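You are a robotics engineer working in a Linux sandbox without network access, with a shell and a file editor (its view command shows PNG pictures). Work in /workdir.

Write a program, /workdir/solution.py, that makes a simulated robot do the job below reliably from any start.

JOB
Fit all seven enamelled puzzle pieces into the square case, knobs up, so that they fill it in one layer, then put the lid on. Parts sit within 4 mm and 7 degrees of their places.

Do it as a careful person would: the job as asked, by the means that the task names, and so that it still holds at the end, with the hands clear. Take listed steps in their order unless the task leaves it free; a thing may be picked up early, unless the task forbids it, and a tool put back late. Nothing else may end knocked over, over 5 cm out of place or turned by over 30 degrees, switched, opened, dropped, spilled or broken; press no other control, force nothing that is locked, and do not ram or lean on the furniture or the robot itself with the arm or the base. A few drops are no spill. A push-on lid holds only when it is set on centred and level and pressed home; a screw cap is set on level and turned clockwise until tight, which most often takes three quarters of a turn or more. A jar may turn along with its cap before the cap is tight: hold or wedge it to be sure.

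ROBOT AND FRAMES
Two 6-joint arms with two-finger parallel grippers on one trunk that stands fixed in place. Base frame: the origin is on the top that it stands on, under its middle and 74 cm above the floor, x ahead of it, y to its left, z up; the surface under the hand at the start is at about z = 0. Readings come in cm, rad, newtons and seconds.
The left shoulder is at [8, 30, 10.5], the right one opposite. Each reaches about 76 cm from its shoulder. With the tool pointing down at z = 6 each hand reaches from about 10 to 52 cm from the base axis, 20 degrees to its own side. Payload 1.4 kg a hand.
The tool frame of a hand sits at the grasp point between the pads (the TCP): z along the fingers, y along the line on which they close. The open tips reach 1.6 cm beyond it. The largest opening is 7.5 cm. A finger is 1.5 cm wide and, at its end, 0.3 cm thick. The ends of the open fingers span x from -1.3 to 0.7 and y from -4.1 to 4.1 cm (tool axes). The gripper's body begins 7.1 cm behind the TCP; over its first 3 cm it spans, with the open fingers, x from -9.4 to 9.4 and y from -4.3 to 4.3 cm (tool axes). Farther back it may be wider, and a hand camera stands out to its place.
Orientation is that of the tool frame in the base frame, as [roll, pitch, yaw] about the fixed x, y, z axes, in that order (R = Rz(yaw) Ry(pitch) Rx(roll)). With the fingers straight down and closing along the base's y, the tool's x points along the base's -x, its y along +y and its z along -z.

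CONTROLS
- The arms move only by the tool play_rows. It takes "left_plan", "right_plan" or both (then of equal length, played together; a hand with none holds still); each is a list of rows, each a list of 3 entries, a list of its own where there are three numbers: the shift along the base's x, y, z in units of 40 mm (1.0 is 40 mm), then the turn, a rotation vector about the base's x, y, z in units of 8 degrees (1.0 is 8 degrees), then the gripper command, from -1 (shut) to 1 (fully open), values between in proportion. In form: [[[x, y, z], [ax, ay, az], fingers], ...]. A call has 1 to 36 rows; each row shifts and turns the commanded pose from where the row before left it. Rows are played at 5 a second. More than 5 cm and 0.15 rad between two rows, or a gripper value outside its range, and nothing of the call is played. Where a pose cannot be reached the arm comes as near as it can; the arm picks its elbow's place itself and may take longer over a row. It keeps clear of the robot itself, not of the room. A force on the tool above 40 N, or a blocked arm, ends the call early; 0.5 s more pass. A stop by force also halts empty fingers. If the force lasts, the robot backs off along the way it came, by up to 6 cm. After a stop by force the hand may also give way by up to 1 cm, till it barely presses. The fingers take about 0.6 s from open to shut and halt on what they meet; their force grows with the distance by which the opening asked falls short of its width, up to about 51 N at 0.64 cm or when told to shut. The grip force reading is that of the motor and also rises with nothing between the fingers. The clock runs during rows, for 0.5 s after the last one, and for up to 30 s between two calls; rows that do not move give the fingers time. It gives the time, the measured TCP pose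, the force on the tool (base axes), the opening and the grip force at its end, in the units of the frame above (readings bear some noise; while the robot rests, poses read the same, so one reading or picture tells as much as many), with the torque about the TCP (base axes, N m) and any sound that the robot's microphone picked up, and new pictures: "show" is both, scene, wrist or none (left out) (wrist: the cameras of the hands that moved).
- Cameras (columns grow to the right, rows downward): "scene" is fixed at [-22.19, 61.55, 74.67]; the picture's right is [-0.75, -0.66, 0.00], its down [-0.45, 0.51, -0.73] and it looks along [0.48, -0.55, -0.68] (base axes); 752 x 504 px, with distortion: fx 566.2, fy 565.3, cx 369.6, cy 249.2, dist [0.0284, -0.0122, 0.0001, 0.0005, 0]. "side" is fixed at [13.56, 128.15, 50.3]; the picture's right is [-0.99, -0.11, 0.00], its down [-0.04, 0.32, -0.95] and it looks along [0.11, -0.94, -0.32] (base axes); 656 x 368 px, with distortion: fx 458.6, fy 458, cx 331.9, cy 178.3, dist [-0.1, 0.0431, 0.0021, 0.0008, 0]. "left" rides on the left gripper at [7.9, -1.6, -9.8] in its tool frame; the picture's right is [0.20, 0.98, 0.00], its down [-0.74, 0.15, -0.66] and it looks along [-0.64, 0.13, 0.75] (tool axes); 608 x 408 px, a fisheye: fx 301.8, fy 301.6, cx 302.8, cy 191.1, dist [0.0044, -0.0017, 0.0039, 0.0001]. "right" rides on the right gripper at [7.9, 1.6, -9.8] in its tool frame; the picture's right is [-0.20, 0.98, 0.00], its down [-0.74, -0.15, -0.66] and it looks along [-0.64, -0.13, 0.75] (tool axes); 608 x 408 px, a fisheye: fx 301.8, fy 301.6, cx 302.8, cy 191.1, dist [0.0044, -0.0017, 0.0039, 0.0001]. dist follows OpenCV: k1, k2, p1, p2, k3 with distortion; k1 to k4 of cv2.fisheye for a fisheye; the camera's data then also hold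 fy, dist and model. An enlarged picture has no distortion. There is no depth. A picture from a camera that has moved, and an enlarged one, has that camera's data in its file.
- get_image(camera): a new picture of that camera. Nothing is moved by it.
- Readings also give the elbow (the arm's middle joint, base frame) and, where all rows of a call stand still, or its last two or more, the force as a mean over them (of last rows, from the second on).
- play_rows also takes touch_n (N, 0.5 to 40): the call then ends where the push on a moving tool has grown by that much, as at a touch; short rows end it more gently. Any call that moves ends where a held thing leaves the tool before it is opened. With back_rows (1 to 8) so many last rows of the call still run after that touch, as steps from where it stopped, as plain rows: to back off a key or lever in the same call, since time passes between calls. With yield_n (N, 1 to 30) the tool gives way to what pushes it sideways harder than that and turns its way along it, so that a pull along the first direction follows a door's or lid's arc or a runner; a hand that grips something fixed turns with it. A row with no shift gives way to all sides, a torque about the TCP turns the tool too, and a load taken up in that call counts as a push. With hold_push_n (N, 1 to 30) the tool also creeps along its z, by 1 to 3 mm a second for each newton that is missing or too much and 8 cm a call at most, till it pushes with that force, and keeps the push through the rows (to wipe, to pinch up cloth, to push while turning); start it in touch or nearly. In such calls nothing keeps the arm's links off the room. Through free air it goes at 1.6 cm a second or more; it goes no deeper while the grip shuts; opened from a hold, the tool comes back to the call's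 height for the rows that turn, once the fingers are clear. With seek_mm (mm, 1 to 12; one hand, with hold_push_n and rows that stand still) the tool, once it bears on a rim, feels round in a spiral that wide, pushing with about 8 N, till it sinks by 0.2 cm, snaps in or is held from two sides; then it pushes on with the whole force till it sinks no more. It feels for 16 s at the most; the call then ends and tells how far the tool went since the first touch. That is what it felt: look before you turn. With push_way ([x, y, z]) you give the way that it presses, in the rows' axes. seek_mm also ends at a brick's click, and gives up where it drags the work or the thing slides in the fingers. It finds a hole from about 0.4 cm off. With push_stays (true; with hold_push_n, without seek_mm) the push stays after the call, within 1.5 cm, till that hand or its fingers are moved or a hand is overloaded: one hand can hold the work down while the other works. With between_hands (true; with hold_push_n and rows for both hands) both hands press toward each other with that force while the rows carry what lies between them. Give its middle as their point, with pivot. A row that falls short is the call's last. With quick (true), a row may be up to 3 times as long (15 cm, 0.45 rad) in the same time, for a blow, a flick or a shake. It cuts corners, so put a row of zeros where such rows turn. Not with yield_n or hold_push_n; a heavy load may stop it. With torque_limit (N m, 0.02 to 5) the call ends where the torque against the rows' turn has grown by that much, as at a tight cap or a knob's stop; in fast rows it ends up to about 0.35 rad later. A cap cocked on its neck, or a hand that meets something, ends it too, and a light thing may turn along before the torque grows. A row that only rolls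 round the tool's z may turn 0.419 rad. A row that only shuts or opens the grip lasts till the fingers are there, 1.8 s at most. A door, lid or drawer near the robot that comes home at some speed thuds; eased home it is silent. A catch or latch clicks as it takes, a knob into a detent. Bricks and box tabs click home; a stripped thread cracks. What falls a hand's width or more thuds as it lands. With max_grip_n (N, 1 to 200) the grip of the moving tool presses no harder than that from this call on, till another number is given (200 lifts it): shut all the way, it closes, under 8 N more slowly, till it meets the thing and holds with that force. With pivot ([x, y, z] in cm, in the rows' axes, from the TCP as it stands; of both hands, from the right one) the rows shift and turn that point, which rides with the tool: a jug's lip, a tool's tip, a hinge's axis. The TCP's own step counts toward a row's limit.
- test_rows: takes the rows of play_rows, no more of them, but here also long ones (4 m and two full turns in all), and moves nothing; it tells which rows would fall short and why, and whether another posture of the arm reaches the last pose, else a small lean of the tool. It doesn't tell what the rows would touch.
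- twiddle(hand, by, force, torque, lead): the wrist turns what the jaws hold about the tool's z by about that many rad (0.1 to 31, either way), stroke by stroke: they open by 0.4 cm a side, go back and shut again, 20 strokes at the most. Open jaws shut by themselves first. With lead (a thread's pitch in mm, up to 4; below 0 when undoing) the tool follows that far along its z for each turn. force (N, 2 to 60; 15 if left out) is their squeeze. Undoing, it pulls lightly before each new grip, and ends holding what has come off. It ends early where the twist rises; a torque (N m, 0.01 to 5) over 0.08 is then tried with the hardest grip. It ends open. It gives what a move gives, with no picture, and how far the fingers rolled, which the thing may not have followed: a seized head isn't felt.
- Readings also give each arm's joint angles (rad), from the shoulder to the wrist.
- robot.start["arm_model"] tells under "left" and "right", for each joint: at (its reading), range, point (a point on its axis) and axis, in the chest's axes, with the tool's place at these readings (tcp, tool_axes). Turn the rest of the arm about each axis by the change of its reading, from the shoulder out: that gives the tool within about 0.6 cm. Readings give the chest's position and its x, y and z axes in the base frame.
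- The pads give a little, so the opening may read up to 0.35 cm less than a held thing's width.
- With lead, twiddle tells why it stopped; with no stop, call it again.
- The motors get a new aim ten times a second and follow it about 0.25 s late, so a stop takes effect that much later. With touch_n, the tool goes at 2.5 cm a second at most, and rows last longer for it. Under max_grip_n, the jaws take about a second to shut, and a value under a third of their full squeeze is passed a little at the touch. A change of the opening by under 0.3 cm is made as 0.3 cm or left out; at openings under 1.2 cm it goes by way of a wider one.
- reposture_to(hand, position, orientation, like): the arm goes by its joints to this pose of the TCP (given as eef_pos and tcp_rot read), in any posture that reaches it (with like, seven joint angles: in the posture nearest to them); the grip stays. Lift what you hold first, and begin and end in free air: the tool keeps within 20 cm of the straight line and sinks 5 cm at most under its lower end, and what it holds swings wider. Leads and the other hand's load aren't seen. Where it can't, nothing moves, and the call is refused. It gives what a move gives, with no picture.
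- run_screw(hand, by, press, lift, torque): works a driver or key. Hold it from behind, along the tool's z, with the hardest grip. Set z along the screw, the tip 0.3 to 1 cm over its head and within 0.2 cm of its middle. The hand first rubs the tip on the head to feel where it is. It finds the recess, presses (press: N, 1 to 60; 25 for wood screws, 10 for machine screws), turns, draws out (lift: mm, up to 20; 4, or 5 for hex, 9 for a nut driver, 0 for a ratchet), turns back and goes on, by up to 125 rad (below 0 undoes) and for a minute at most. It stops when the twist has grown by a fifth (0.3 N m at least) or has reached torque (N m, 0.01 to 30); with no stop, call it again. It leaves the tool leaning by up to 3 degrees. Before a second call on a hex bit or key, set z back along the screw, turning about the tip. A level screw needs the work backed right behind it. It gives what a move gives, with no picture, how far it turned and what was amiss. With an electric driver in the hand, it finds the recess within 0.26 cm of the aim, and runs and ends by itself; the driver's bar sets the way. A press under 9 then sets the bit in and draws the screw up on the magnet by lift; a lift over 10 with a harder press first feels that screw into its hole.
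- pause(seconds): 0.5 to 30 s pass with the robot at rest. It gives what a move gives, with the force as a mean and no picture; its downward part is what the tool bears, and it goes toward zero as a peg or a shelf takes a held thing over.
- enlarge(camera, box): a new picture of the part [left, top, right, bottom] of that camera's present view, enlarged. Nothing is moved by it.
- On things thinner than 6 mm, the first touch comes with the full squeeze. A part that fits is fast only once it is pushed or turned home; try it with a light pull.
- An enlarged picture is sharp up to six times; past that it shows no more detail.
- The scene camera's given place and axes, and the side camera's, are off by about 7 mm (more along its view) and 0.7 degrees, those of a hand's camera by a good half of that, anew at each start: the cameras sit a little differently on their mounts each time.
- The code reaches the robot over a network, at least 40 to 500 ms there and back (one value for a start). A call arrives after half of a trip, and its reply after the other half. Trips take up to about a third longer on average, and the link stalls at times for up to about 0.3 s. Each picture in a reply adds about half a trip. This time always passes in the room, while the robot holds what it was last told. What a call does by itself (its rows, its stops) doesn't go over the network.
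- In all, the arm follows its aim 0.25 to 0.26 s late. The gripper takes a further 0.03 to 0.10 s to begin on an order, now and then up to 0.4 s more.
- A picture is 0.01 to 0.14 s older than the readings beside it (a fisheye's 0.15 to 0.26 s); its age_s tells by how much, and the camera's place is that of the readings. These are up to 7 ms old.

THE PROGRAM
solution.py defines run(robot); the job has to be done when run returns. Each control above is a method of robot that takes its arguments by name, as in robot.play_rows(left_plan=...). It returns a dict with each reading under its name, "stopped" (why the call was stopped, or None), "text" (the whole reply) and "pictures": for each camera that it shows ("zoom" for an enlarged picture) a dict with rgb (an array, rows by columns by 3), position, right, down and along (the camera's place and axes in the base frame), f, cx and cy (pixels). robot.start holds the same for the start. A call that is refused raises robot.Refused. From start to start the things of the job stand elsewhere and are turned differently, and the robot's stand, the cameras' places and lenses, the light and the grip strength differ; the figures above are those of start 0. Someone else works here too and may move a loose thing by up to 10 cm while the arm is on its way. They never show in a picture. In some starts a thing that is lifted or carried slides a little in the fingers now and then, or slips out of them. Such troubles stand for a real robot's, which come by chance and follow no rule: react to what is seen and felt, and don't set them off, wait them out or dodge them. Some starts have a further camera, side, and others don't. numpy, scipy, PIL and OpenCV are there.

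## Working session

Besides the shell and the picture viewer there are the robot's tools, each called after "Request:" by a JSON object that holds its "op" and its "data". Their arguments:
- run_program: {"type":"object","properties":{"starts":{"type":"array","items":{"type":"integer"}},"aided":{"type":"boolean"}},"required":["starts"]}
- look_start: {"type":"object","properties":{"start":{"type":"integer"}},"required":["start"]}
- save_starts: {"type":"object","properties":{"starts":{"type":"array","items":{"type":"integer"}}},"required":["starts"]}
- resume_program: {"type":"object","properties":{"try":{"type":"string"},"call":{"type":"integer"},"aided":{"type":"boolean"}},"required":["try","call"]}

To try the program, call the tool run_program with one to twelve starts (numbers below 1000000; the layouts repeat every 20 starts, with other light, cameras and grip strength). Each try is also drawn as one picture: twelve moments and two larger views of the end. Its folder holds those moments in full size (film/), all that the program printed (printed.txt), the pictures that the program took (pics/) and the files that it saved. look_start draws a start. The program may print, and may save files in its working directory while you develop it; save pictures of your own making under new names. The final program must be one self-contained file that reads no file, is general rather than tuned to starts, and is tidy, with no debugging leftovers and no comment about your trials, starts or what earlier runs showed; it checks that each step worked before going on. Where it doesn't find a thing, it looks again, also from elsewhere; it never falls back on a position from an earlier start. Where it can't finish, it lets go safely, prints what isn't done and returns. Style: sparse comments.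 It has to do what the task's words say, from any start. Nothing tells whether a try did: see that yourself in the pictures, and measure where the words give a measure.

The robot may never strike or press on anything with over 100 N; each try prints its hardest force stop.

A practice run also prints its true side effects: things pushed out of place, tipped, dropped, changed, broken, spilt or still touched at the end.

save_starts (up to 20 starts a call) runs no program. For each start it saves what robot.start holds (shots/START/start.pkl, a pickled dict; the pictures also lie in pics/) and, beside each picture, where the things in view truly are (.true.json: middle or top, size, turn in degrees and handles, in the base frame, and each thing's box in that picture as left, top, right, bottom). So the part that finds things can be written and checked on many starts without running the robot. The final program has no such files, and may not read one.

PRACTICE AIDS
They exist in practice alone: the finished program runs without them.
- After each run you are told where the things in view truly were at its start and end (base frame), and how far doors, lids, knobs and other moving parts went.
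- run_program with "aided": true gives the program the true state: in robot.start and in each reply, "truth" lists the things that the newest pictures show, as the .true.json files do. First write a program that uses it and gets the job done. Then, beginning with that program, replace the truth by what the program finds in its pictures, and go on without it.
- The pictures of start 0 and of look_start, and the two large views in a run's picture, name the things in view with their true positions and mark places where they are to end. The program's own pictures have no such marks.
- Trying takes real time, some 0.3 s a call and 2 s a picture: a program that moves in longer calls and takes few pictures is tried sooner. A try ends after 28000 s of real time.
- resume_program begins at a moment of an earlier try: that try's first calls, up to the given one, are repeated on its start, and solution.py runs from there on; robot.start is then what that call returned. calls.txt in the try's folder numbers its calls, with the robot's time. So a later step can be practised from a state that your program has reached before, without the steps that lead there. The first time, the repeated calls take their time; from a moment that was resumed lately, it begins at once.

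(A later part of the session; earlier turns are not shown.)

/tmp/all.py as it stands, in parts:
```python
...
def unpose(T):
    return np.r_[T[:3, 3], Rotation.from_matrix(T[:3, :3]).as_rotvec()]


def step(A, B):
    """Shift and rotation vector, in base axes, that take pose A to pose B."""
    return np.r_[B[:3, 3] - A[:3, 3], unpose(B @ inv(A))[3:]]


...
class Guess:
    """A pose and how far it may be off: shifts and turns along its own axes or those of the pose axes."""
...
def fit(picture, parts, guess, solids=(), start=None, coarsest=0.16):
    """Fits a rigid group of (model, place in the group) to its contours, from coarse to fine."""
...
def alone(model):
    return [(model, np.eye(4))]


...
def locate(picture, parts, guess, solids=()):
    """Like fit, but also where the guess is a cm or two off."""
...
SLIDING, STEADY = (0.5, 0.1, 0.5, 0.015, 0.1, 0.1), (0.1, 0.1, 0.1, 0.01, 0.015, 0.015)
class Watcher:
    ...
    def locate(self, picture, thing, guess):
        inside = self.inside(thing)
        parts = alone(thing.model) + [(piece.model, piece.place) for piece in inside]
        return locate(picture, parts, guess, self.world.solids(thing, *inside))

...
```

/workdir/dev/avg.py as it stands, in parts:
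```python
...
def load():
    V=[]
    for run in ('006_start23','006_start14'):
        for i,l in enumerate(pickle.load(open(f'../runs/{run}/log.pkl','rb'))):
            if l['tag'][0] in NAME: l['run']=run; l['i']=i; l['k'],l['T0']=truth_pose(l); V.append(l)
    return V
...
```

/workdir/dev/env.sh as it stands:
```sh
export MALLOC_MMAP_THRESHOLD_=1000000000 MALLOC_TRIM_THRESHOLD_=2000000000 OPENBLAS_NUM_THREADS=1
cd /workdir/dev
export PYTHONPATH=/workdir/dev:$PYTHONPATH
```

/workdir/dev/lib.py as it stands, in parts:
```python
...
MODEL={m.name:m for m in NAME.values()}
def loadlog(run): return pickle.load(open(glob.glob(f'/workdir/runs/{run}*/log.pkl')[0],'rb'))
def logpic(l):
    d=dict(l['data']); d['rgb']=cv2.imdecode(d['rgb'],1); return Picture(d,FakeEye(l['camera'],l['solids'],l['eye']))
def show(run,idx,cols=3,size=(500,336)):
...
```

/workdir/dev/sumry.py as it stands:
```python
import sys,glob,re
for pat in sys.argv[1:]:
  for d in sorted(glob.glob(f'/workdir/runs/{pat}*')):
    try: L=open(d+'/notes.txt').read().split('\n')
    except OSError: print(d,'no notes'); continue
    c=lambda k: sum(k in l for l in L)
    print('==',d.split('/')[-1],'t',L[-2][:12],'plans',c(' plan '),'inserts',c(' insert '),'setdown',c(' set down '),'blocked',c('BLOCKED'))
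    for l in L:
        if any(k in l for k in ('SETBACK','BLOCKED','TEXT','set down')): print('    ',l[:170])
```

View /tmp/m.png

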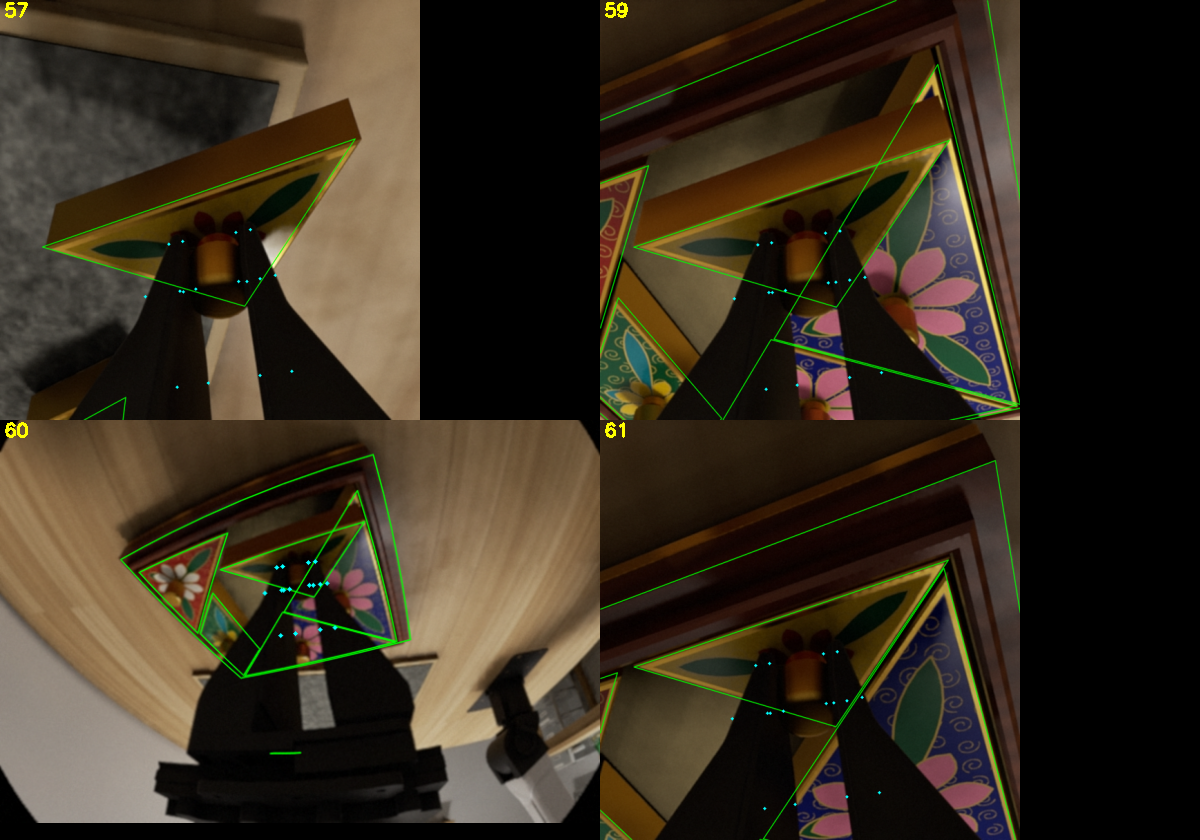

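```bash
cd /workdir/dev; . ./env.sh; cat > t_hold2.py <<'E'
from lib import *
import re,sys
from multiprocessing import Pool
def one(d):
    out=[]
    L=pickle.load(open(d+'/log.pkl','rb'))
    for line in open(d+'/notes.txt'):
        m=re.match(r'\s*[\d.]+ p(\d+) hold (\w+) ([\d.]+) (\d+) \[([^\]]*)\]',line)
        if not m: continue
        i=int(m.group(1)); l=L[i]; p=logpic(l); H=l['hand']
        th=min([t for t in l['things'] if t[1] is not None and t[0]!='case'],key=lambda t:norm(t[1][:3,3]-H[:3,3]))
        model,T=MODEL[th[0]],th[1]
        f=locate(p,alone(model),Guess(T,SLIDING,H))
        miss, steady = unpose(inv(T) @ f.pose), Guess(T, STEADY, H).info
        blend = np.linalg.solve(f.info + steady, f.info @ miss)
        s=miss@steady@blend
        if s>8 or not f.good:
            g=fit(p,alone(model),Guess(T,STEADY,H),coarsest=0.08)
            d1=step(inv(H)@T,inv(H)@f.pose)*[1,1,1,57,57,57]; d2=step(inv(H)@T,inv(H)@g.pose)*[1,1,1,57,57,57]
            out.append('%s p%d %s s=%.0f  free %s %.2f %d %s | tight %s %.2f %d %s'%(d[-3:],i,th[0][:5],s,f.good,f.quality,f.matched,d1,g.good,g.quality,g.matched,d2))
    return out
if __name__=='__main__':
    for o in Pool(4).map(one,sorted(glob.glob('/workdir/runs/02[5-7]_*'))):
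        print('\n'.join(o))
E
python t_hold2.py
```

```text
230 p31 large s=30  free True 0.99 142 [ 0.17 -0.01  0.31 -0.06  3.71  0.76] | tight True 0.85 122 [ 0.19 -0.02  0.28  0.2   2.17  0.8 ]
230 p106 lid s=81  free True 0.97 445 [ 0.14 -0.01  0.84  0.45 -0.92  3.  ] | tight False 0.25 111 [-0.    0.11  0.02  0.2  -0.36  2.15]
233 p58 small s=0  free False 0.53 29 [-0.   -0.02  0.02 -0.01  0.89  0.59] | tight True 0.56 29 [-0.01 -0.01  0.   -0.    0.05  0.06]
233 p67 small s=0  free False 0.52 29 [-0.01 -0.01  0.02 -0.01  0.71  0.7 ] | tight True 0.54 27 [-0.01 -0.01  0.   -0.01  0.02  0.1 ]
233 p69 small s=0  free False 0.53 28 [ 0.01 -0.01  0.   -0.02  0.82  0.78] | tight True 0.55 28 [-0.01 -0.01 -0.   -0.02  0.01  0.11]
233 p72 small s=0  free False 0.56 30 [ 0.   -0.01  0.   -0.02  0.69  0.87] | tight True 0.58 29 [-0.01 -0.01 -0.   -0.02 -0.    0.14]
233 p74 small s=1  free False 0.53 30 [-0.   -0.01 -0.   -0.03  0.95  0.96] | tight True 0.58 30 [-0.02 -0.01 -0.01 -0.02  0.    0.14]
233 p104 small s=9  free True 0.87 72 [ 0.08 -0.18  0.03 -0.03  3.55 -2.03] | tight True 0.91 75 [ 0.04 -0.22  0.03  0.27  0.11 -1.22]
235 p43 large s=13  free True 0.90 118 [-0.01  0.01 -0.03 -0.25 -3.94 -0.15] | tight True 0.82 108 [ 0.04  0.02 -0.04 -0.   -0.9  -0.05]
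235 p56 large s=13  free True 0.95 98 [ 0.08 -0.26  0.19  0.12  1.6  -0.46] | tight True 0.97 100 [ 0.08 -0.26  0.16  0.07  0.72 -0.59]
235 p58 large s=26  free True 0.97 104 [-0.02  0.    0.5  -0.28  0.74  1.89] | tight True 0.94 100 [ 0.05  0.03  0.36 -0.65  0.43  1.55]
235 p126 lid s=21  free True 1.00 370 [-0.14  0.01  0.18 -2.65  0.2  -1.16] | tight True 0.88 323 [-0.11  0.03  0.11 -1.42 -0.72 -0.68]
235 p134 lid s=8  free True 1.00 363 [-0.03 -0.03 -0.04  0.9  -2.55  0.72] | tight True 1.00 363 [-0.05 -0.04 -0.01  0.62 -1.41  0.56]

247 p83 lid s=32  free True 1.00 441 [ 0.05 -0.02  0.15  1.1   4.94 -1.91] | tight True 0.92 405 [ 0.09 -0.01  0.08  0.89  1.97 -1.76]
247 p87 lid s=12  free True 0.99 441 [-0.1  -0.    0.33  0.14 -0.03 -0.49] | tight True 0.98 436 [-0.09 -0.    0.31  0.17 -0.13 -0.46]
236 p34 mediu s=12  free True 0.91 101 [ 0.31 -0.02  0.16  0.06  0.46 -0.02] | tight True 0.86 96 [ 0.28 -0.01  0.18  0.11 -0.02 -0.19]
236 p66 small s=15  free True 0.93 81 [-0.06  0.06  0.09  0.09 -0.42 -3.9 ] | tight True 0.75 64 [ 0.03 -0.04  0.    0.38  0.12 -1.41]
236 p76 lid s=15  free True 0.99 392 [-0.06 -0.03  0.19  2.38 -0.13  0.54] | tight True 0.99 391 [-0.05 -0.05  0.15  1.55 -0.43  0.32]

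240 p35 mediu s=23  free True 0.97 105 [ 0.08 -0.03  0.18 -0.06  2.23 -4.26] | tight True 0.81 87 [ 0.08 -0.08  0.12  0.56 -0.3  -2.49]
241 p61 mediu s=9  free True 0.90 76 [ 0.02  0.05  0.38  0.01 -0.34 -0.63] | tight True 0.84 70 [ 0.13  0.02  0.19 -0.02  0.12 -0.27]
241 p69 slant s=9  free True 0.95 106 [-0.07  0.05 -0.32 -0.06  0.24  0.1 ] | tight True 0.93 103 [-0.15  0.07 -0.21 -0.11 -0.21  0.  ]
241 p103 lid s=8  free True 0.95 399 [ 0.19  0.   -0.17  0.84 -0.   -0.44] | tight True 0.95 399 [ 0.19 -0.   -0.16  0.74  0.06 -0.44]

243 p83 small s=3  free False 0.50 31 [ 0.12 -0.07 -0.29 -0.05 -0.55 -1.6 ] | tight False 0.46 29 [-0.01 -0.14 -0.03 -0.    0.05 -0.16]
244 p39 large s=10  free True 0.99 113 [-0.03  0.05 -0.34  0.23  0.06  0.17] | tight True 0.99 113 [-0.07  0.04 -0.26  0.35 -0.28  0.15]
244 p71 small s=10  free True 0.90 81 [ 0.    0.01  0.42  0.08 -1.26 -1.07] | tight True 0.91 80 [ 0.17  0.03  0.17  0.17  0.02 -0.59]
244 p77 squar s=24  free True 0.94 92 [-0.08 -0.07  0.47  0.66  2.82 -0.5 ] | tight True 0.71 69 [ 0.03 -0.09  0.2   0.03  0.02 -0.13]
244 p96 lid s=15  free True 0.99 436 [ 0.06 -0.01  0.11  2.33 -0.31  0.62] | tight True 0.98 429 [ 0.07 -0.02  0.09  1.87 -0.57  0.44]
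245 p24 large s=11  free True 0.96 129 [ 0.13 -0.23 -0.25  0.17 -0.32  0.21] | tight True 0.96 129 [ 0.08 -0.22 -0.18  0.03 -0.42  0.16]
245 p48 small s=15  free True 0.84 51 [-0.13  0.36  0.07  4.56 -2.02  1.13] | tight False 0.44 25 [-0.02 -0.01 -0.02  0.09 -0.   -0.33]
245 p56 squar s=30  free True 0.86 79 [ 0.04  0.09  0.56 -0.2   2.87  0.76] | tight True 0.58 53 [0.17 0.07 0.24 0.03 0.06 0.4 ]
245 p64 small s=9  free True 0.80 63 [-0.04  0.13 -0.07 -0.01  0.29  2.58] | tight True 0.76 59 [-0.08  0.12 -0.05 -0.28 -0.23  1.42]
245 p83 lid s=64  free True 1.00 402 [-0.47  0.19  0.65 -1.16 -0.35 -0.58] | tight True 0.63 243 [-0.27  0.12  0.27  0.56 -1.31  0.51]
246 p61 small s=34  free True 0.72 63 [ 0.63  0.09 -0.97  0.9  -3.53  1.04] | tight True 0.56 49 [ 0.01  0.01 -0.01  0.   -0.03  0.06]
248 p57 squar s=25  free True 1.00 98 [-0.17 -0.01  0.49  0.37 -2.38  2.72] | tight True 0.73 71 [ 0.02 -0.03  0.19 -0.25  0.06  1.43]
249 p17 large s=11  free True 0.98 131 [-0.07  0.29 -0.15 -0.02  0.16  0.07] | tight True 0.99 132 [-0.09  0.29 -0.13 -0.05  0.08  0.05]
249 p27 large s=16  free True 0.98 132 [ 0.   -0.01 -0.05  0.04 -4.01 -0.06] | tight True 0.91 123 [ 0.06 -0.03 -0.07  0.04 -1.68 -0.04]
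267 p79 lid s=10  free True 0.93 397 [ 0.08 -0.05 -0.31  0.22 -0.08 -0.04] | tight True 0.93 395 [ 0.07 -0.05 -0.28  0.21  0.12 -0.06]
```

Request:
{"op": "run_program", "data": {"starts": [250,251,252,253,254,255]}}

```text
start 250: the program ran to its end; ended at 664 s after 381 calls; force stops 0; side effects: none; picture: runs/028_start250/film.png
truly, at the start (base frame, cm): square case middle [36.6, -1.1, 1.4], turned -89.0 degrees; large triangle middle [36.9, 25.5, 2.6], turned 148.0 degrees; large triangle middle [18.6, 32.9, 2.1], turned 114.0 degrees; medium triangle middle [40.8, 13.1, 2.6], turned 175.0 degrees; square block middle [41.7, 39.8, 2.4], turned -143.0 degrees; slanted block middle [24.2, 17.3, 2.6], turned -88.0 degrees; small triangle middle [31.8, -21.2, 2.6], turned 96.0 degrees; small triangle middle [18.0, -38.1, 1.7], turned 84.0 degrees; enamelled lid middle [38.0, -38.0, 3.5], turned -21.0 degrees; lid board middle [37.5, -27.9, 0.5], turned -83.0 degrees; puzzle board middle [35.5, 25.0, 0.5], turned -90.0 degrees
truly, at the end (base frame, cm): square case middle [36.6, -1.1, 1.4], turned -89.0 degrees; large triangle middle [33.0, -1.1, 2.6], turned -90.0 degrees; large triangle middle [36.9, -4.7, 2.6], turned 0.0 degrees; medium triangle middle [42.0, 4.3, 2.6], turned -45.0 degrees; square block middle [40.3, -1.1, 2.6], turned 0.0 degrees; slanted block middle [34.7, 4.3, 2.6], turned -180.0 degrees; small triangle middle [42.1, -4.7, 2.6], turned 90.0 degrees; small triangle middle [36.6, 0.8, 2.6], turned -179.0 degrees; enamelled lid middle [36.5, -1.1, 4.7], turned 1.0 degrees
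Setback: the large triangle is not in the fingers.
Setback: the small triangle is not seen where it lay.
Setback: the small triangle is not in the fingers.
Done: all pieces are in the case and the lid is on.
real 399 s, 106 pictures, 3 setbacks

start 251: the program ran to its end; ended at 457 s after 341 calls; force stops 0; side effects: none; picture: runs/028_start251/film.png
truly, at the start (base frame, cm): square case middle [43.1, -20.1, 1.4], turned 172.0 degrees; large triangle middle [35.1, 12.7, 2.6], turned 88.0 degrees; large triangle middle [20.8, 19.0, 2.5], turned -21.0 degrees; medium triangle middle [50.7, -0.5, 2.3], turned 94.0 degrees; square block middle [50.7, 14.6, 2.4], turned 0.0 degrees; slanted block middle [24.2, -2.7, 2.6], turned -88.0 degrees; small triangle middle [21.8, -39.7, 2.6], turned 176.0 degrees; small triangle middle [8.9, -55.3, 1.7], turned -123.0 degrees; enamelled lid middle [39.1, -42.4, 3.5], turned -170.0 degrees; lid board middle [34.7, -46.7, 0.5], turned -94.0 degrees; puzzle board middle [35.5, 5.0, 0.5], turned -90.0 degrees
truly, at the end (base frame, cm): square case middle [43.1, -20.1, 1.4], turned 172.0 degrees; large triangle middle [42.6, -23.7, 2.6], turned -8.0 degrees; large triangle middle [39.6, -19.6, 2.6], turned -98.0 degrees; medium triangle middle [49.2, -15.6, 2.6], turned -53.0 degrees; square block middle [46.8, -20.7, 2.6], turned 172.0 degrees; slanted block middle [42.1, -14.5, 2.6], turned -8.0 degrees; small triangle middle [48.1, -24.5, 2.6], turned 83.0 degrees; small triangle middle [43.5, -18.3, 2.6], turned 172.0 degrees; enamelled lid middle [43.1, -20.1, 4.7], turned 172.0 degrees
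Done: all pieces are in the case and the lid is on.
real 312 s, 90 pictures, 0 setbacks

start 252: the program ran to its end; ended at 545 s after 388 calls; force stops 0; side effects: none; picture: runs/028_start252/film.png
truly, at the start (base frame, cm): square case middle [30.1, -9.7, 1.4], turned -89.0 degrees; large triangle middle [36.7, 14.6, 2.6], turned 36.0 degrees; large triangle middle [19.3, 23.2, 2.4], turned -15.0 degrees; medium triangle middle [47.2, 0.8, 2.6], turned -88.0 degrees; square block middle [39.4, 28.4, 2.6], turned 35.0 degrees; slanted block middle [24.2, 7.3, 2.6], turned -88.0 degrees; small triangle middle [27.1, -36.8, 2.5], turned -43.0 degrees; small triangle middle [20.1, -51.8, 1.7], turned 65.0 degrees; enamelled lid middle [47.3, -32.8, 3.5], turned -78.0 degrees; lid board middle [42.5, -39.6, 0.5], turned -76.0 degrees; puzzle board middle [35.5, 15.0, 0.5], turned -90.0 degrees
truly, at the end (base frame, cm): square case middle [30.1, -9.7, 1.4], turned -89.0 degrees; large triangle middle [26.3, -9.7, 2.6], turned -89.0 degrees; large triangle middle [29.8, -5.9, 2.6], turned -179.0 degrees; medium triangle middle [35.6, -15.1, 2.6], turned -134.0 degrees; square block middle [30.0, -13.4, 2.6], turned -90.0 degrees; slanted block middle [35.4, -7.7, 2.6], turned -89.0 degrees; small triangle middle [26.4, -15.2, 2.6], turned 1.0 degrees; small triangle middle [31.9, -9.8, 2.6], turned 91.0 degrees; enamelled lid middle [30.0, -9.7, 4.7], turned -179.0 degrees
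Setback: no arm can take the medium triangle.
Setback: the medium triangle is not seen where it lay.
Setback: the medium triangle is not seen where it lay.
Setback: the case is not seen where it stood.
Done: all pieces are in the case and the lid is on.
real 355 s, 103 pictures, 4 setbacks

start 253: the program ran to its end; ended at 456 s after 333 calls; force stops 0; side effects: none; picture: runs/028_start253/film.png
truly, at the start (base frame, cm): square case middle [31.0, -6.3, 1.4], turned -3.0 degrees; large triangle middle [39.5, 19.5, 2.6], turned 38.0 degrees; large triangle middle [23.3, 30.3, 2.6], turned 62.0 degrees; medium triangle middle [46.9, 9.8, 2.6], turned 0.0 degrees; square block middle [39.6, 35.5, 2.3], turned -100.0 degrees; slanted block middle [27.3, 11.8, 2.6], turned -86.0 degrees; small triangle middle [28.6, -30.4, 2.6], turned -88.0 degrees; small triangle middle [25.3, -41.5, 2.5], turned -10.0 degrees; enamelled lid middle [42.0, -39.3, 3.5], turned 81.0 degrees; lid board middle [39.5, -36.0, 0.5], turned -88.0 degrees; puzzle board middle [38.3, 19.9, 0.5], turned -88.0 degrees
truly, at the end (base frame, cm): square case middle [31.0, -6.3, 1.4], turned -3.0 degrees; large triangle middle [30.7, -9.8, 2.6], turned -2.0 degrees; large triangle middle [34.7, -6.4, 2.6], turned 87.0 degrees; medium triangle middle [25.8, -0.6, 2.6], turned 42.0 degrees; square block middle [31.2, -2.7, 2.6], turned 177.0 degrees; slanted block middle [25.5, -7.7, 2.6], turned 87.0 degrees; small triangle middle [29.2, -6.0, 2.6], turned -93.0 degrees; small triangle middle [35.0, -0.9, 2.6], turned 178.0 degrees; enamelled lid middle [31.0, -6.3, 4.7], turned 177.0 degrees
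Setback: the case is not seen where it stood.
Done: all pieces are in the case and the lid is on.
real 322 s, 93 pictures, 1 setbacks

start 254: the program ran to its end; ended at 434 s after 331 calls; force stops 0; side effects: none; picture: runs/028_start254/film.png
truly, at the start (base frame, cm): square case middle [23.2, -5.5, 1.4], turned -1.0 degrees; large triangle middle [39.8, 21.3, 2.6], turned -13.0 degrees; large triangle middle [18.5, 38.8, 2.0], turned 81.0 degrees; medium triangle middle [43.4, 8.8, 2.6], turned 91.0 degrees; square block middle [36.9, 32.8, 2.6], turned -11.0 degrees; slanted block middle [19.2, 12.3, 2.6], turned -88.0 degrees; small triangle middle [23.8, -30.0, 2.6], turned 63.0 degrees; small triangle middle [25.9, -42.3, 2.6], turned 95.0 degrees; enamelled lid middle [42.4, -27.5, 3.5], turned -86.0 degrees; lid board middle [32.9, -32.4, 0.5], turned -84.0 degrees; puzzle board middle [30.5, 20.0, 0.5], turned -90.0 degrees
truly, at the end (base frame, cm): square case middle [23.2, -5.5, 1.4], turned -1.0 degrees; large triangle middle [19.5, -5.3, 2.6], turned -92.0 degrees; large triangle middle [23.1, -9.2, 2.6], turned -1.0 degrees; medium triangle middle [28.6, -0.2, 2.6], turned -46.0 degrees; square block middle [26.7, -5.6, 2.6], turned -91.0 degrees; slanted block middle [21.4, 0.1, 2.6], turned 179.0 degrees; small triangle middle [23.2, -3.6, 2.6], turned 179.0 degrees; small triangle middle [28.6, -9.2, 2.6], turned 89.0 degrees; enamelled lid middle [23.2, -5.5, 4.7], turned -1.0 degrees
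Done: all pieces are in the case and the lid is on.
real 305 s, 86 pictures, 0 setbacks

start 255: the program ran to its end; ended at 716 s after 386 calls; force stops 0; side effects: none; picture: runs/028_start255/film.png
truly, at the start (base frame, cm): square case middle [31.8, -20.8, 1.4], turned -89.0 degrees; large triangle middle [44.5, 8.9, 2.6], turned -173.0 degrees; large triangle middle [23.8, 21.6, 2.2], turned -61.0 degrees; medium triangle middle [41.8, -2.4, 2.6], turned -22.0 degrees; square block middle [45.2, 20.2, 2.3], turned -73.0 degrees; slanted block middle [24.2, -2.7, 2.6], turned -88.0 degrees; small triangle middle [9.9, -49.2, 1.7], turned -157.0 degrees; small triangle middle [26.7, -50.6, 2.6], turned -54.0 degrees; enamelled lid middle [49.8, -57.0, 3.3], turned -170.0 degrees; lid board middle [38.8, -50.9, 0.5], turned -84.0 degrees; puzzle board middle [35.5, 5.0, 0.5], turned -90.0 degrees
truly, at the end (base frame, cm): square case middle [31.8, -20.8, 1.4], turned -89.0 degrees; large triangle middle [35.5, -20.8, 2.6], turned 91.0 degrees; large triangle middle [31.8, -24.4, 2.6], turned 1.0 degrees; medium triangle middle [26.2, -15.5, 2.6], turned 46.0 degrees; square block middle [31.8, -17.3, 2.6], turned 1.0 degrees; slanted block middle [26.4, -22.7, 2.6], turned -89.0 degrees; small triangle middle [29.9, -20.9, 2.6], turned -90.0 degrees; small triangle middle [35.4, -15.4, 2.6], turned -179.0 degrees; enamelled lid middle [31.8, -20.8, 4.7], turned 1.0 degrees
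Setback: the large triangle is not seen where it lay.
Setback: the left arm was stopped: out of reach.
Setback: the small triangle is not seen where it lay.
Done: all pieces are in the case and the lid is on.
real 438 s, 116 pictures, 3 setbacks
```

```bash
cd /workdir/dev; . ./env.sh; python sumry.py 028; grep -v "steer\|lower" ../runs/028_start252/notes.txt | grep -n -B10 -A8 "SETBACK" | cut -c1-190
```

```text
== 028_start250 t  663.3 p105  plans 12 inserts 7 setdown 0 blocked 0
      115.3 p23 TEXT stopped in row 5 (left hand): the held thing left the tool; the commanded pose is now the measured one []
      115.3 p23 SETBACK the large triangle is not in the fingers
      363.3 p57 SETBACK the small triangle is not seen where it lay
      394.0 p63 TEXT stopped in row 4 (right hand): the held thing left the tool; the commanded pose is now the measured one []
      394.0 p63 SETBACK the small triangle is not in the fingers
== 028_start251 t  456.9 p89 E plans 9 inserts 7 setdown 1 blocked 0
      282.2 p57 set down square [34.18 -0.14 4.85]
== 028_start252 t  545.2 p102  plans 15 inserts 7 setdown 0 blocked 0
      146.5 p33 SETBACK no arm can take the medium triangle
      184.9 p40 SETBACK the medium triangle is not seen where it lay
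      207.2 p44 SETBACK the medium triangle is not seen where it lay
      244.0 p49 SETBACK the case is not seen where it stood
== 028_start253 t  455.7 p92 E plans 9 inserts 7 setdown 0 blocked 0
      241.6 p51 SETBACK the case is not seen where it stood
== 028_start254 t  433.5 p85 E plans 9 inserts 7 setdown 0 blocked 0
== 028_start255 t  715.4 p115  plans 11 inserts 7 setdown 1 blocked 0
      102.2 p26 SETBACK the large triangle is not seen where it lay
      207.6 p40 set down large triangle [19.37 9.24 4.59]
      496.2 p76 TEXT None ['left hand out of reach, approached as far as the arm can: row 3 (row 3: joint 4 at its end (1 is at the shoulder); short by 1.0 cm and 0.07 rad)']
      496.2 p76 SETBACK the left arm was stopped: out of reach
      538.9 p82 SETBACK the small triangle is not seen where it lay
53- 132.4 p31 track case True 0.94 295
54- 132.4 p31 expects left case 0.94 [0.03 0.00 0.02 0.09 0.22 0.13] 0.33
55- 132.4 p31 seated large triangle True 0.98 [-0.06 -0.04] 0.23 rise 0.13
56- 132.4 p31 seated large triangle True 1.00 [-0.04 0.12] 0.65 rise 0.10
57- 132.4 p31 plan medium triangle right 0.13 0 [90.00 -14.00] [46.31 2.04 2.16]
58- 144.1 p32 track medium triangle True 0.94 115
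59- 144.1 p32 expects right medium triangle 0.94 [2.22 -2.31 0.15 -2.17 2.18 2.23] 23.20
60- 144.1 p32 plan medium triangle right 0.32 0 [110.00 -14.00] [47.58 2.90 2.21]
61- 146.5 p33 track medium triangle True 0.95 118
62- 146.5 p33 expects right medium triangle 0.95 [-0.89 -0.81 -1.64 -2.12 2.65 -0.32] 31.12
63: 146.5 p33 SETBACK no arm can take the medium triangle
64- 158.4 p34 found left medium triangle 0.82 [47.35 2.58 2.02] [False]
65- 158.4 p34 plan medium triangle right 0.14 0 [90.00 -14.00] [47.35 2.58 2.02]
66- 168.2 p35 track medium triangle True 0.94 115
67- 168.2 p35 expects right medium triangle 0.94 [0.14 -0.05 -0.13 -0.53 1.59 1.56] 1.48
68- 171.7 p36 track medium triangle True 0.96 102
69- 171.7 p36 expects right medium triangle 0.96 [1.23 0.74 0.71 0.99 -0.17 0.39] 44.79
70- 171.7 p36 plan medium triangle right 0.52 1 [150.00 -14.00] [48.79 3.47 2.71]
71- 175.2 p37 track medium triangle True 0.96 123
72- 175.2 p37 expects right medium triangle 0.96 [-0.53 0.28 -0.05 -0.86 -0.19 -0.44] 2.30
73- 178.7 p38 track medium triangle True 0.57 36
74- 178.7 p38 expects right medium triangle 0.57 [0.85 0.88 1.31 1.92 -1.92 0.07] 35.81
75- 178.7 p38 plan medium triangle right 0.98 0 [240.00 14.00] [49.48 4.27 3.96]
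76- 182.9 p39 track medium triangle True 0.93 85
77- 182.9 p39 expects right medium triangle 0.93 [0.78 0.43 2.33 2.31 -2.95 0.08] 28.60
78- 182.9 p39 plan medium triangle right 1.02 0 [240.00 14.00] [50.26 4.70 6.29]
79- 184.9 p40 track medium triangle False 0.01 1
80: 184.9 p40 SETBACK the medium triangle is not seen where it lay
81- 195.7 p43 found left medium triangle 0.94 [47.37 2.80 2.38] [False]
82- 195.7 p43 plan medium triangle right 0.14 0 [100.00 -14.00] [47.37 2.80 2.38]
83- 207.2 p44 track medium triangle False 0.00 0
84: 207.2 p44 SETBACK the medium triangle is not seen where it lay
85- 217.0 p45 found left medium triangle 0.97 [47.23 2.77 2.19] [False]
86- 217.0 p45 plan medium triangle right 0.62 1 [170.00 -14.00] [47.23 2.77 2.19]
87- 226.5 p46 track medium triangle True 0.95 121
88- 226.5 p46 expects right medium triangle 0.95 [0.14 0.03 0.01 -0.37 0.06 0.64] 0.57
89- 229.8 p47 track medium triangle True 0.89 85
90- 229.8 p47 expects right medium triangle 0.89 [0.26 0.13 0.08 -0.03 0.11 0.03] 2.48
91- 238.9 p47 gripped 1.15 [0.03 0.03 -0.30 -0.00 0.00 -0.00]
92- 240.5 p48 hold True 0.80 90 [0.22 0.37 0.42 -0.97 0.27 -0.45] [0.03 0.35 1.39]
93- 244.0 p49 track case False 0.06 17
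94: 244.0 p49 SETBACK the case is not seen where it stood
95- 246.5 p50 found right case 0.95 [31.36 -8.86 -0.88] [False]
96- 248.8 p51 track case True 0.92 197
97- 248.8 p51 expects right case 0.92 [-0.34 -0.15 -0.43 -1.09 0.55 -0.34] 3.09
98- 248.8 p51 seated large triangle True 0.99 [-0.05 0.02] 0.22 rise 0.15
99- 248.8 p51 seated large triangle True 0.96 [-0.15 0.15] 0.02 rise 0.15
100- 248.8 p51 insert medium triangle [0.08 -0.08] [-0.14 0.14] 0.25
101- 252.0 p52 hold True 0.86 94 [0.02 0.01 -0.06 0.17 -2.98 0.04] [0.12 0.24 1.25]
102- 252.0 p53 track case True 0.95 288
```

```bash
cd /workdir/dev; . ./env.sh; for s in 253 255; do echo == $s; grep -v "steer\|lower" ../runs/028_start$s/notes.txt | grep -n -B7 -A7 "SETBACK" | cut -c1-190; done
```

```text
== 253
102- 223.0 p48 track small triangle True 0.95 102
103- 223.0 p48 expects right small triangle 0.95 [0.05 -0.02 0.01 -0.14 0.12 0.12] 0.15
104- 224.9 p49 track small triangle True 0.97 92
105- 224.9 p49 expects right small triangle 0.97 [0.01 0.03 -0.06 -0.31 0.05 0.25] 0.39
106- 233.1 p49 gripped 1.15 [-0.04 0.04 0.01 0.00 0.00 -0.00]
107- 234.5 p50 hold True 0.93 71 [-0.04 0.60 0.03 0.71 -0.03 -0.33] [-0.24 0.61 0.93]
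108- 241.6 p51 track case False 0.19 79
109: 241.6 p51 SETBACK the case is not seen where it stood
110- 245.4 p52 found right case 0.94 [29.53 -6.00 0.16] [False]
111- 249.2 p53 track case True 0.89 384
112- 249.2 p53 expects right case 0.89 [-0.48 -0.60 0.17 0.67 0.21 0.06] 4.36
113- 249.2 p53 seated large triangle True 0.99 [-0.10 0.00] 0.76 rise 0.12
114- 249.2 p53 seated large triangle True 0.99 [0.13 -0.00] 0.12 rise 0.12
115- 249.2 p53 seated medium triangle False 0.69 [-0.11 0.01] 0.13 rise 0.08
116- 249.2 p53 seated slanted piece True 0.75 [-0.01 0.01] 0.39 rise 0.27
== 255
22-  91.2 p24 track slanted piece True 0.87 103
23-  91.2 p24 expects right slanted piece 0.87 [0.79 0.76 -1.21 -1.54 -0.54 -2.62] 3.71
24-  91.2 p24 track square True 0.56 67
25-  91.2 p24 expects right square 0.56 [0.05 -0.69 0.35 -0.83 -1.23 -0.90] 0.55
26-  91.2 p25 found right case 0.82 [33.39 -20.67 0.08] [False]
27-  91.2 p25 plan large triangle right 1.46 1 [120.00 21.00] [24.25 20.81 2.57]
28- 102.2 p26 track large triangle False 0.41 61
29: 102.2 p26 SETBACK the large triangle is not seen where it lay
30- 114.6 p28 track medium triangle True 0.57 52
31- 114.6 p28 expects left medium triangle 0.57 [0.79 1.11 -0.59 0.72 -0.45 1.18] 2.05
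32- 114.6 p28 track slanted piece True 0.81 103
33- 114.6 p28 expects left slanted piece 0.81 [0.51 -0.17 0.07 1.50 1.41 0.34] 1.55
34- 114.6 p29 found left large triangle 1.00 [25.07 20.75 2.22] [True, False]
35- 114.6 p29 expects left large triangle 1.00 [-21.05 11.43 -0.52 -2.97 9.46 111.85] 10626.63
36- 114.6 p29 plan large triangle right 1.08 1 [250.00 21.00] [25.07 20.75 2.22]
--
152- 468.8 p74 track square True 0.98 118
153- 468.8 p74 expects left square 0.98 [0.22 0.17 0.25 0.50 -0.17 0.59] 1.13
154- 473.1 p75 track square True 0.95 103
155- 473.1 p75 expects left square 0.95 [0.06 -0.16 0.00 0.75 0.61 -0.41] 1.20
156- 483.5 p75 gripped 1.16 [-0.10 -0.02 0.22 -0.00 -0.00 0.00]
157- 485.4 p76 hold True 0.98 97 [0.06 0.03 -0.12 0.04 -0.28 -0.14] [-0.17 0.03 0.89]
158- 496.2 p76 TEXT None ['left hand out of reach, approached as far as the arm can: row 3 (row 3: joint 4 at its end (1 is at the shoulder); short by 1.0 cm and 0.07 rad)']
159: 496.2 p76 SETBACK the left arm was stopped: out of reach
160- 498.4 p77 track case True 0.84 211
161- 498.4 p77 expects left case 0.84 [-0.48 0.01 0.33 -0.64 -0.86 0.08] 4.46
162- 498.4 p77 seated large triangle True 0.98 [0.05 0.15] 0.44 rise 0.22
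163- 498.4 p77 seated small triangle True 0.72 [0.14 0.05] 0.18 rise 0.29
164- 498.4 p77 insert square [0.00 0.07] [-0.06 0.03] 0.09
165- 501.0 p78 hold True 0.97 97 [0.02 -0.01 -0.08 -0.00 -2.68 0.14] [-0.10 0.05 0.96]
166- 501.0 p79 track case True 0.93 475
--
172- 525.6 p81 expects left case 0.86 [0.11 0.11 0.23 0.82 -0.03 0.09] 3.42
173- 525.6 p81 seated large triangle True 0.99 [0.12 0.09] 0.17 rise 0.20
174- 525.6 p81 seated large triangle True 1.00 [0.06 0.02] 0.58 rise 0.09
175- 525.6 p81 seated small triangle True 0.77 [0.15 0.01] 0.47 rise 0.22
176- 525.6 p81 seated square True 0.95 [0.15 -0.07] 0.10 rise 0.28
177- 525.6 p81 plan small triangle right 0.00 0 [90.00 0.00] [11.27 -49.55 1.06]
178- 538.9 p82 track small triangle False 0.00 0
179: 538.9 p82 SETBACK the small triangle is not seen where it lay
180- 541.8 p84 track lid True 0.56 222
181- 541.8 p84 expects right lid 0.56 [-0.12 -0.22 0.05 -0.26 0.11 -0.44] 0.20
182- 554.2 p91 found right small triangle 0.72 [20.53 -52.05 2.30] [False, True]
183- 554.2 p91 plan small triangle right 0.24 0 [220.00 7.00] [20.53 -52.05 2.30]
184- 566.9 p92 track small triangle True 0.94 103
185- 566.9 p92 expects right small triangle 0.94 [-0.20 0.05 -0.23 -0.18 -0.91 0.24] 0.95
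186- 569.8 p93 track small triangle True 0.93 99
```

```bash
cd /workdir/dev; . ./env.sh; sed -n '/ p32 track/,/ p49 SETBACK/p' ../runs/028_start252/notes.txt | grep "steer\|gripped\|plan" | cut -c1-150; python -c "
from lib import *
L=loadlog('028_start252')
for i in range(30,52):
    l=L[i]
    if l['eye']=='right': print(i,l['q'],l['hand'][:3,3],np.degrees(l['errors'][18:24]),np.degrees(l['errors'][24:30]),l['errors'][30:33],np.degrees(l['errors'][33:36]))
show('028_start252',[32,33,35,36,37,38,39,40,44,46,47,48],4,(380,300))
"; tail -1 ../runs/028_start252/notes.txt
```

```text
 144.1 p32 plan medium triangle right 0.32 0 [110.00 -14.00] [47.58 2.90 2.21]
 158.4 p34 plan medium triangle right 0.14 0 [90.00 -14.00] [47.35 2.58 2.02]
 168.2 p35 steer [0.50 0.31 -4.44 -2.15 3.84 0.97]
 170.4 p35 steer [0.37 0.23 0.82 0.88 -1.46 0.23]
 171.7 p36 plan medium triangle right 0.52 1 [150.00 -14.00] [48.79 3.47 2.71]
 175.2 p37 steer [-1.05 0.32 -4.49 -2.98 4.17 -0.18]
 177.5 p37 steer [0.17 0.16 -0.15 0.04 -0.61 -0.42]
 178.7 p38 plan medium triangle right 0.98 0 [240.00 14.00] [49.48 4.27 3.96]
 182.9 p39 plan medium triangle right 1.02 0 [240.00 14.00] [50.26 4.70 6.29]
 195.7 p43 plan medium triangle right 0.14 0 [100.00 -14.00] [47.37 2.80 2.38]
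 217.0 p45 plan medium triangle right 0.62 1 [170.00 -14.00] [47.23 2.77 2.19]
 226.5 p46 steer [0.60 0.64 -4.23 -1.68 1.17 1.03]
 228.6 p46 steer [0.29 0.05 0.18 0.12 -0.72 -0.27]
 229.8 p47 steer [0.18 0.01 0.11 0.09 -0.49 -0.34]
 231.3 p47 steer [-0.09 -0.03 0.10 -0.26 0.05 -0.22]
 231.3 p47 steer [-0.10 0.09 -0.59 -0.26 0.04 -0.22]
 232.5 p47 steer [0.05 0.17 -0.83 -0.06 -0.21 0.23]
 233.7 p47 steer [0.05 0.07 -0.65 -0.22 0.23 0.04]
 234.9 p47 steer [-0.14 -0.06 -0.33 -0.28 0.29 0.14]
 236.1 p47 steer [-0.05 -0.06 -0.28 -0.12 0.34 0.07]
 238.9 p47 gripped 1.15 [0.03 0.03 -0.30 -0.00 0.00 -0.00]
32 [0.6  0.91 0.64 1.34 0.02 0.56] [45.8   0.37 10.27] [-0.32 -0.57 -0.82 -0.03  0.67 -0.49] [ 0. -0. -0. -0.  0. -0.] [-0.    0.1  -0.14] [-0.   -0.01 -0.03]
33 [0.56 1.04 0.45 1.4  0.11 0.17] [47.45  1.21  8.15] [ 1.98 -0.1  -0.35 -2.82  0.58  1.23] [ 0.   -0.    0.01  0.04  0.07  0.  ] [ 0.36 -0.1  -0.72] [-0.08  0.29  0.12]
35 [0.57 0.92 0.58 1.35 0.02 0.52] [46.78  1.51 10.39] [ 1.98 -0.1  -0.35 -2.82  0.58  1.23] [ 0. -0.  0.  0.  0.  0.] [ 0.36 -0.1  -0.72] [-0.08  0.29  0.12]
36 [0.57 1.06 0.51 1.37 0.03 0.51] [47.26  1.99  5.7 ] [ 2.06 -0.21 -0.24 -3.2   0.63  1.54] [ 0.   -0.   -0.    0.    0.02  0.01] [ 0.34 -0.12 -0.72] [-0.09  0.25  0.12]
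37 [ 0.58  1.06  0.3   1.43  0.19 -0.52] [49.28  2.02 11.26] [ 2.06 -0.21 -0.24 -3.2   0.63  1.54] [ 0. -0. -0.  0.  0.  0.] [ 0.34 -0.12 -0.72] [-0.09  0.25  0.12]
38 [ 0.59  1.03  0.55  1.3   0.18 -0.5 ] [48.36  2.36  6.11] [ 2.06 -0.2  -0.05 -3.75  0.37  1.58] [-0.01 -0.01 -0.01 -0.02 -0.04 -0.01] [ 0.18 -0.21 -1.  ] [-0.09  0.14  0.11]
39 [ 0.71  0.89  0.71  1.38 -0.09 -1.95] [49.39  2.65 10.17] [ 2.06 -0.2  -0.05 -3.75  0.37  1.58] [-0. -0. -0. -0. -0. -0.] [ 0.18 -0.21 -1.  ] [-0.09  0.14  0.11]
40 [ 0.71  0.9   0.54  1.47 -0.09 -1.96] [49.84  2.98 14.33] [ 2.06 -0.2  -0.05 -3.75  0.37  1.58] [-0. -0. -0. -0. -0. -0.] [ 0.18 -0.21 -1.  ] [-0.09  0.14  0.11]
44 [0.55 1.04 0.42 1.47 0.07 0.34] [46.86  0.79  8.68] [ 2.06 -0.2  -0.05 -3.75  0.37  1.58] [-0. -0. -0. -0. -0. -0.] [ 0.18 -0.21 -1.  ] [-0.09  0.14  0.11]
46 [ 0.57  0.88  0.66  1.35  0.32 -0.84] [46.8   1.03 10.36] [ 2.06 -0.2  -0.05 -3.75  0.37  1.58] [-0. -0. -0. -0. -0. -0.] [ 0.18 -0.21 -1.  ] [-0.09  0.14  0.11]
47 [ 0.58  0.97  0.67  1.3   0.31 -0.86] [47.43  1.85  5.86] [ 2.04 -0.28  0.08 -3.92  0.46  1.72] [-0.   -0.    0.    0.01  0.02  0.02] [ 0.2  -0.23 -0.99] [-0.12  0.12  0.09]
48 [ 0.58  0.99  0.66  1.3   0.31 -0.85] [47.35  2.16  5.14] [ 2.07 -0.33  0.25 -4.25  0.56  1.64] [0.01 0.   0.02 0.03 0.01 0.01] [ 0.25 -0.26 -0.99] [-0.13  0.09  0.03]
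49 [ 0.68  0.07  1.88  1.03 -0.05 -0.01] [ 29.05 -10.82   9.1 ] [ 2.07 -0.33  0.25 -4.25  0.56  1.64] [0. 0. 0. 0. 0. 0.] [ 0.25 -0.26 -0.99] [-0.13  0.09  0.03]
50 [ 1.    0.04  1.72  1.23 -0.12  0.47] [21.04 -4.24 13.63] [ 2.07 -0.33  0.25 -4.25  0.56  1.64] [0. 0. 0. 0. 0. 0.] [ 0.25 -0.26 -0.99] [-0.13  0.09  0.03]
51 [ 0.67  0.07  1.87  1.05 -0.04  0.01] [ 29.08 -10.59   9.5 ] [ 2.28 -0.04 -0.82 -3.88  0.31  1.69] [-0.   -0.05 -0.03 -0.01 -0.01  0.  ] [ 0.17 -0.25 -1.02] [-0.15  0.12  0.1 ]
 545.2 p102 END real 355 s errors [3.13 0.63 -0.24 2.24 2.32 0.79 -0.00 0.00 0.00 -0.00 0.01 0.00 0.16 -0.27 0.26 0.17 0.08 0.03 2.79 0.30 -1.65 -4.39 0.10 2.44 0.00 -0.00 -0.00 -0.00 0.00 0.00 -0.07 -0.16 -1.16 -0.22 0.10 0.25]
```

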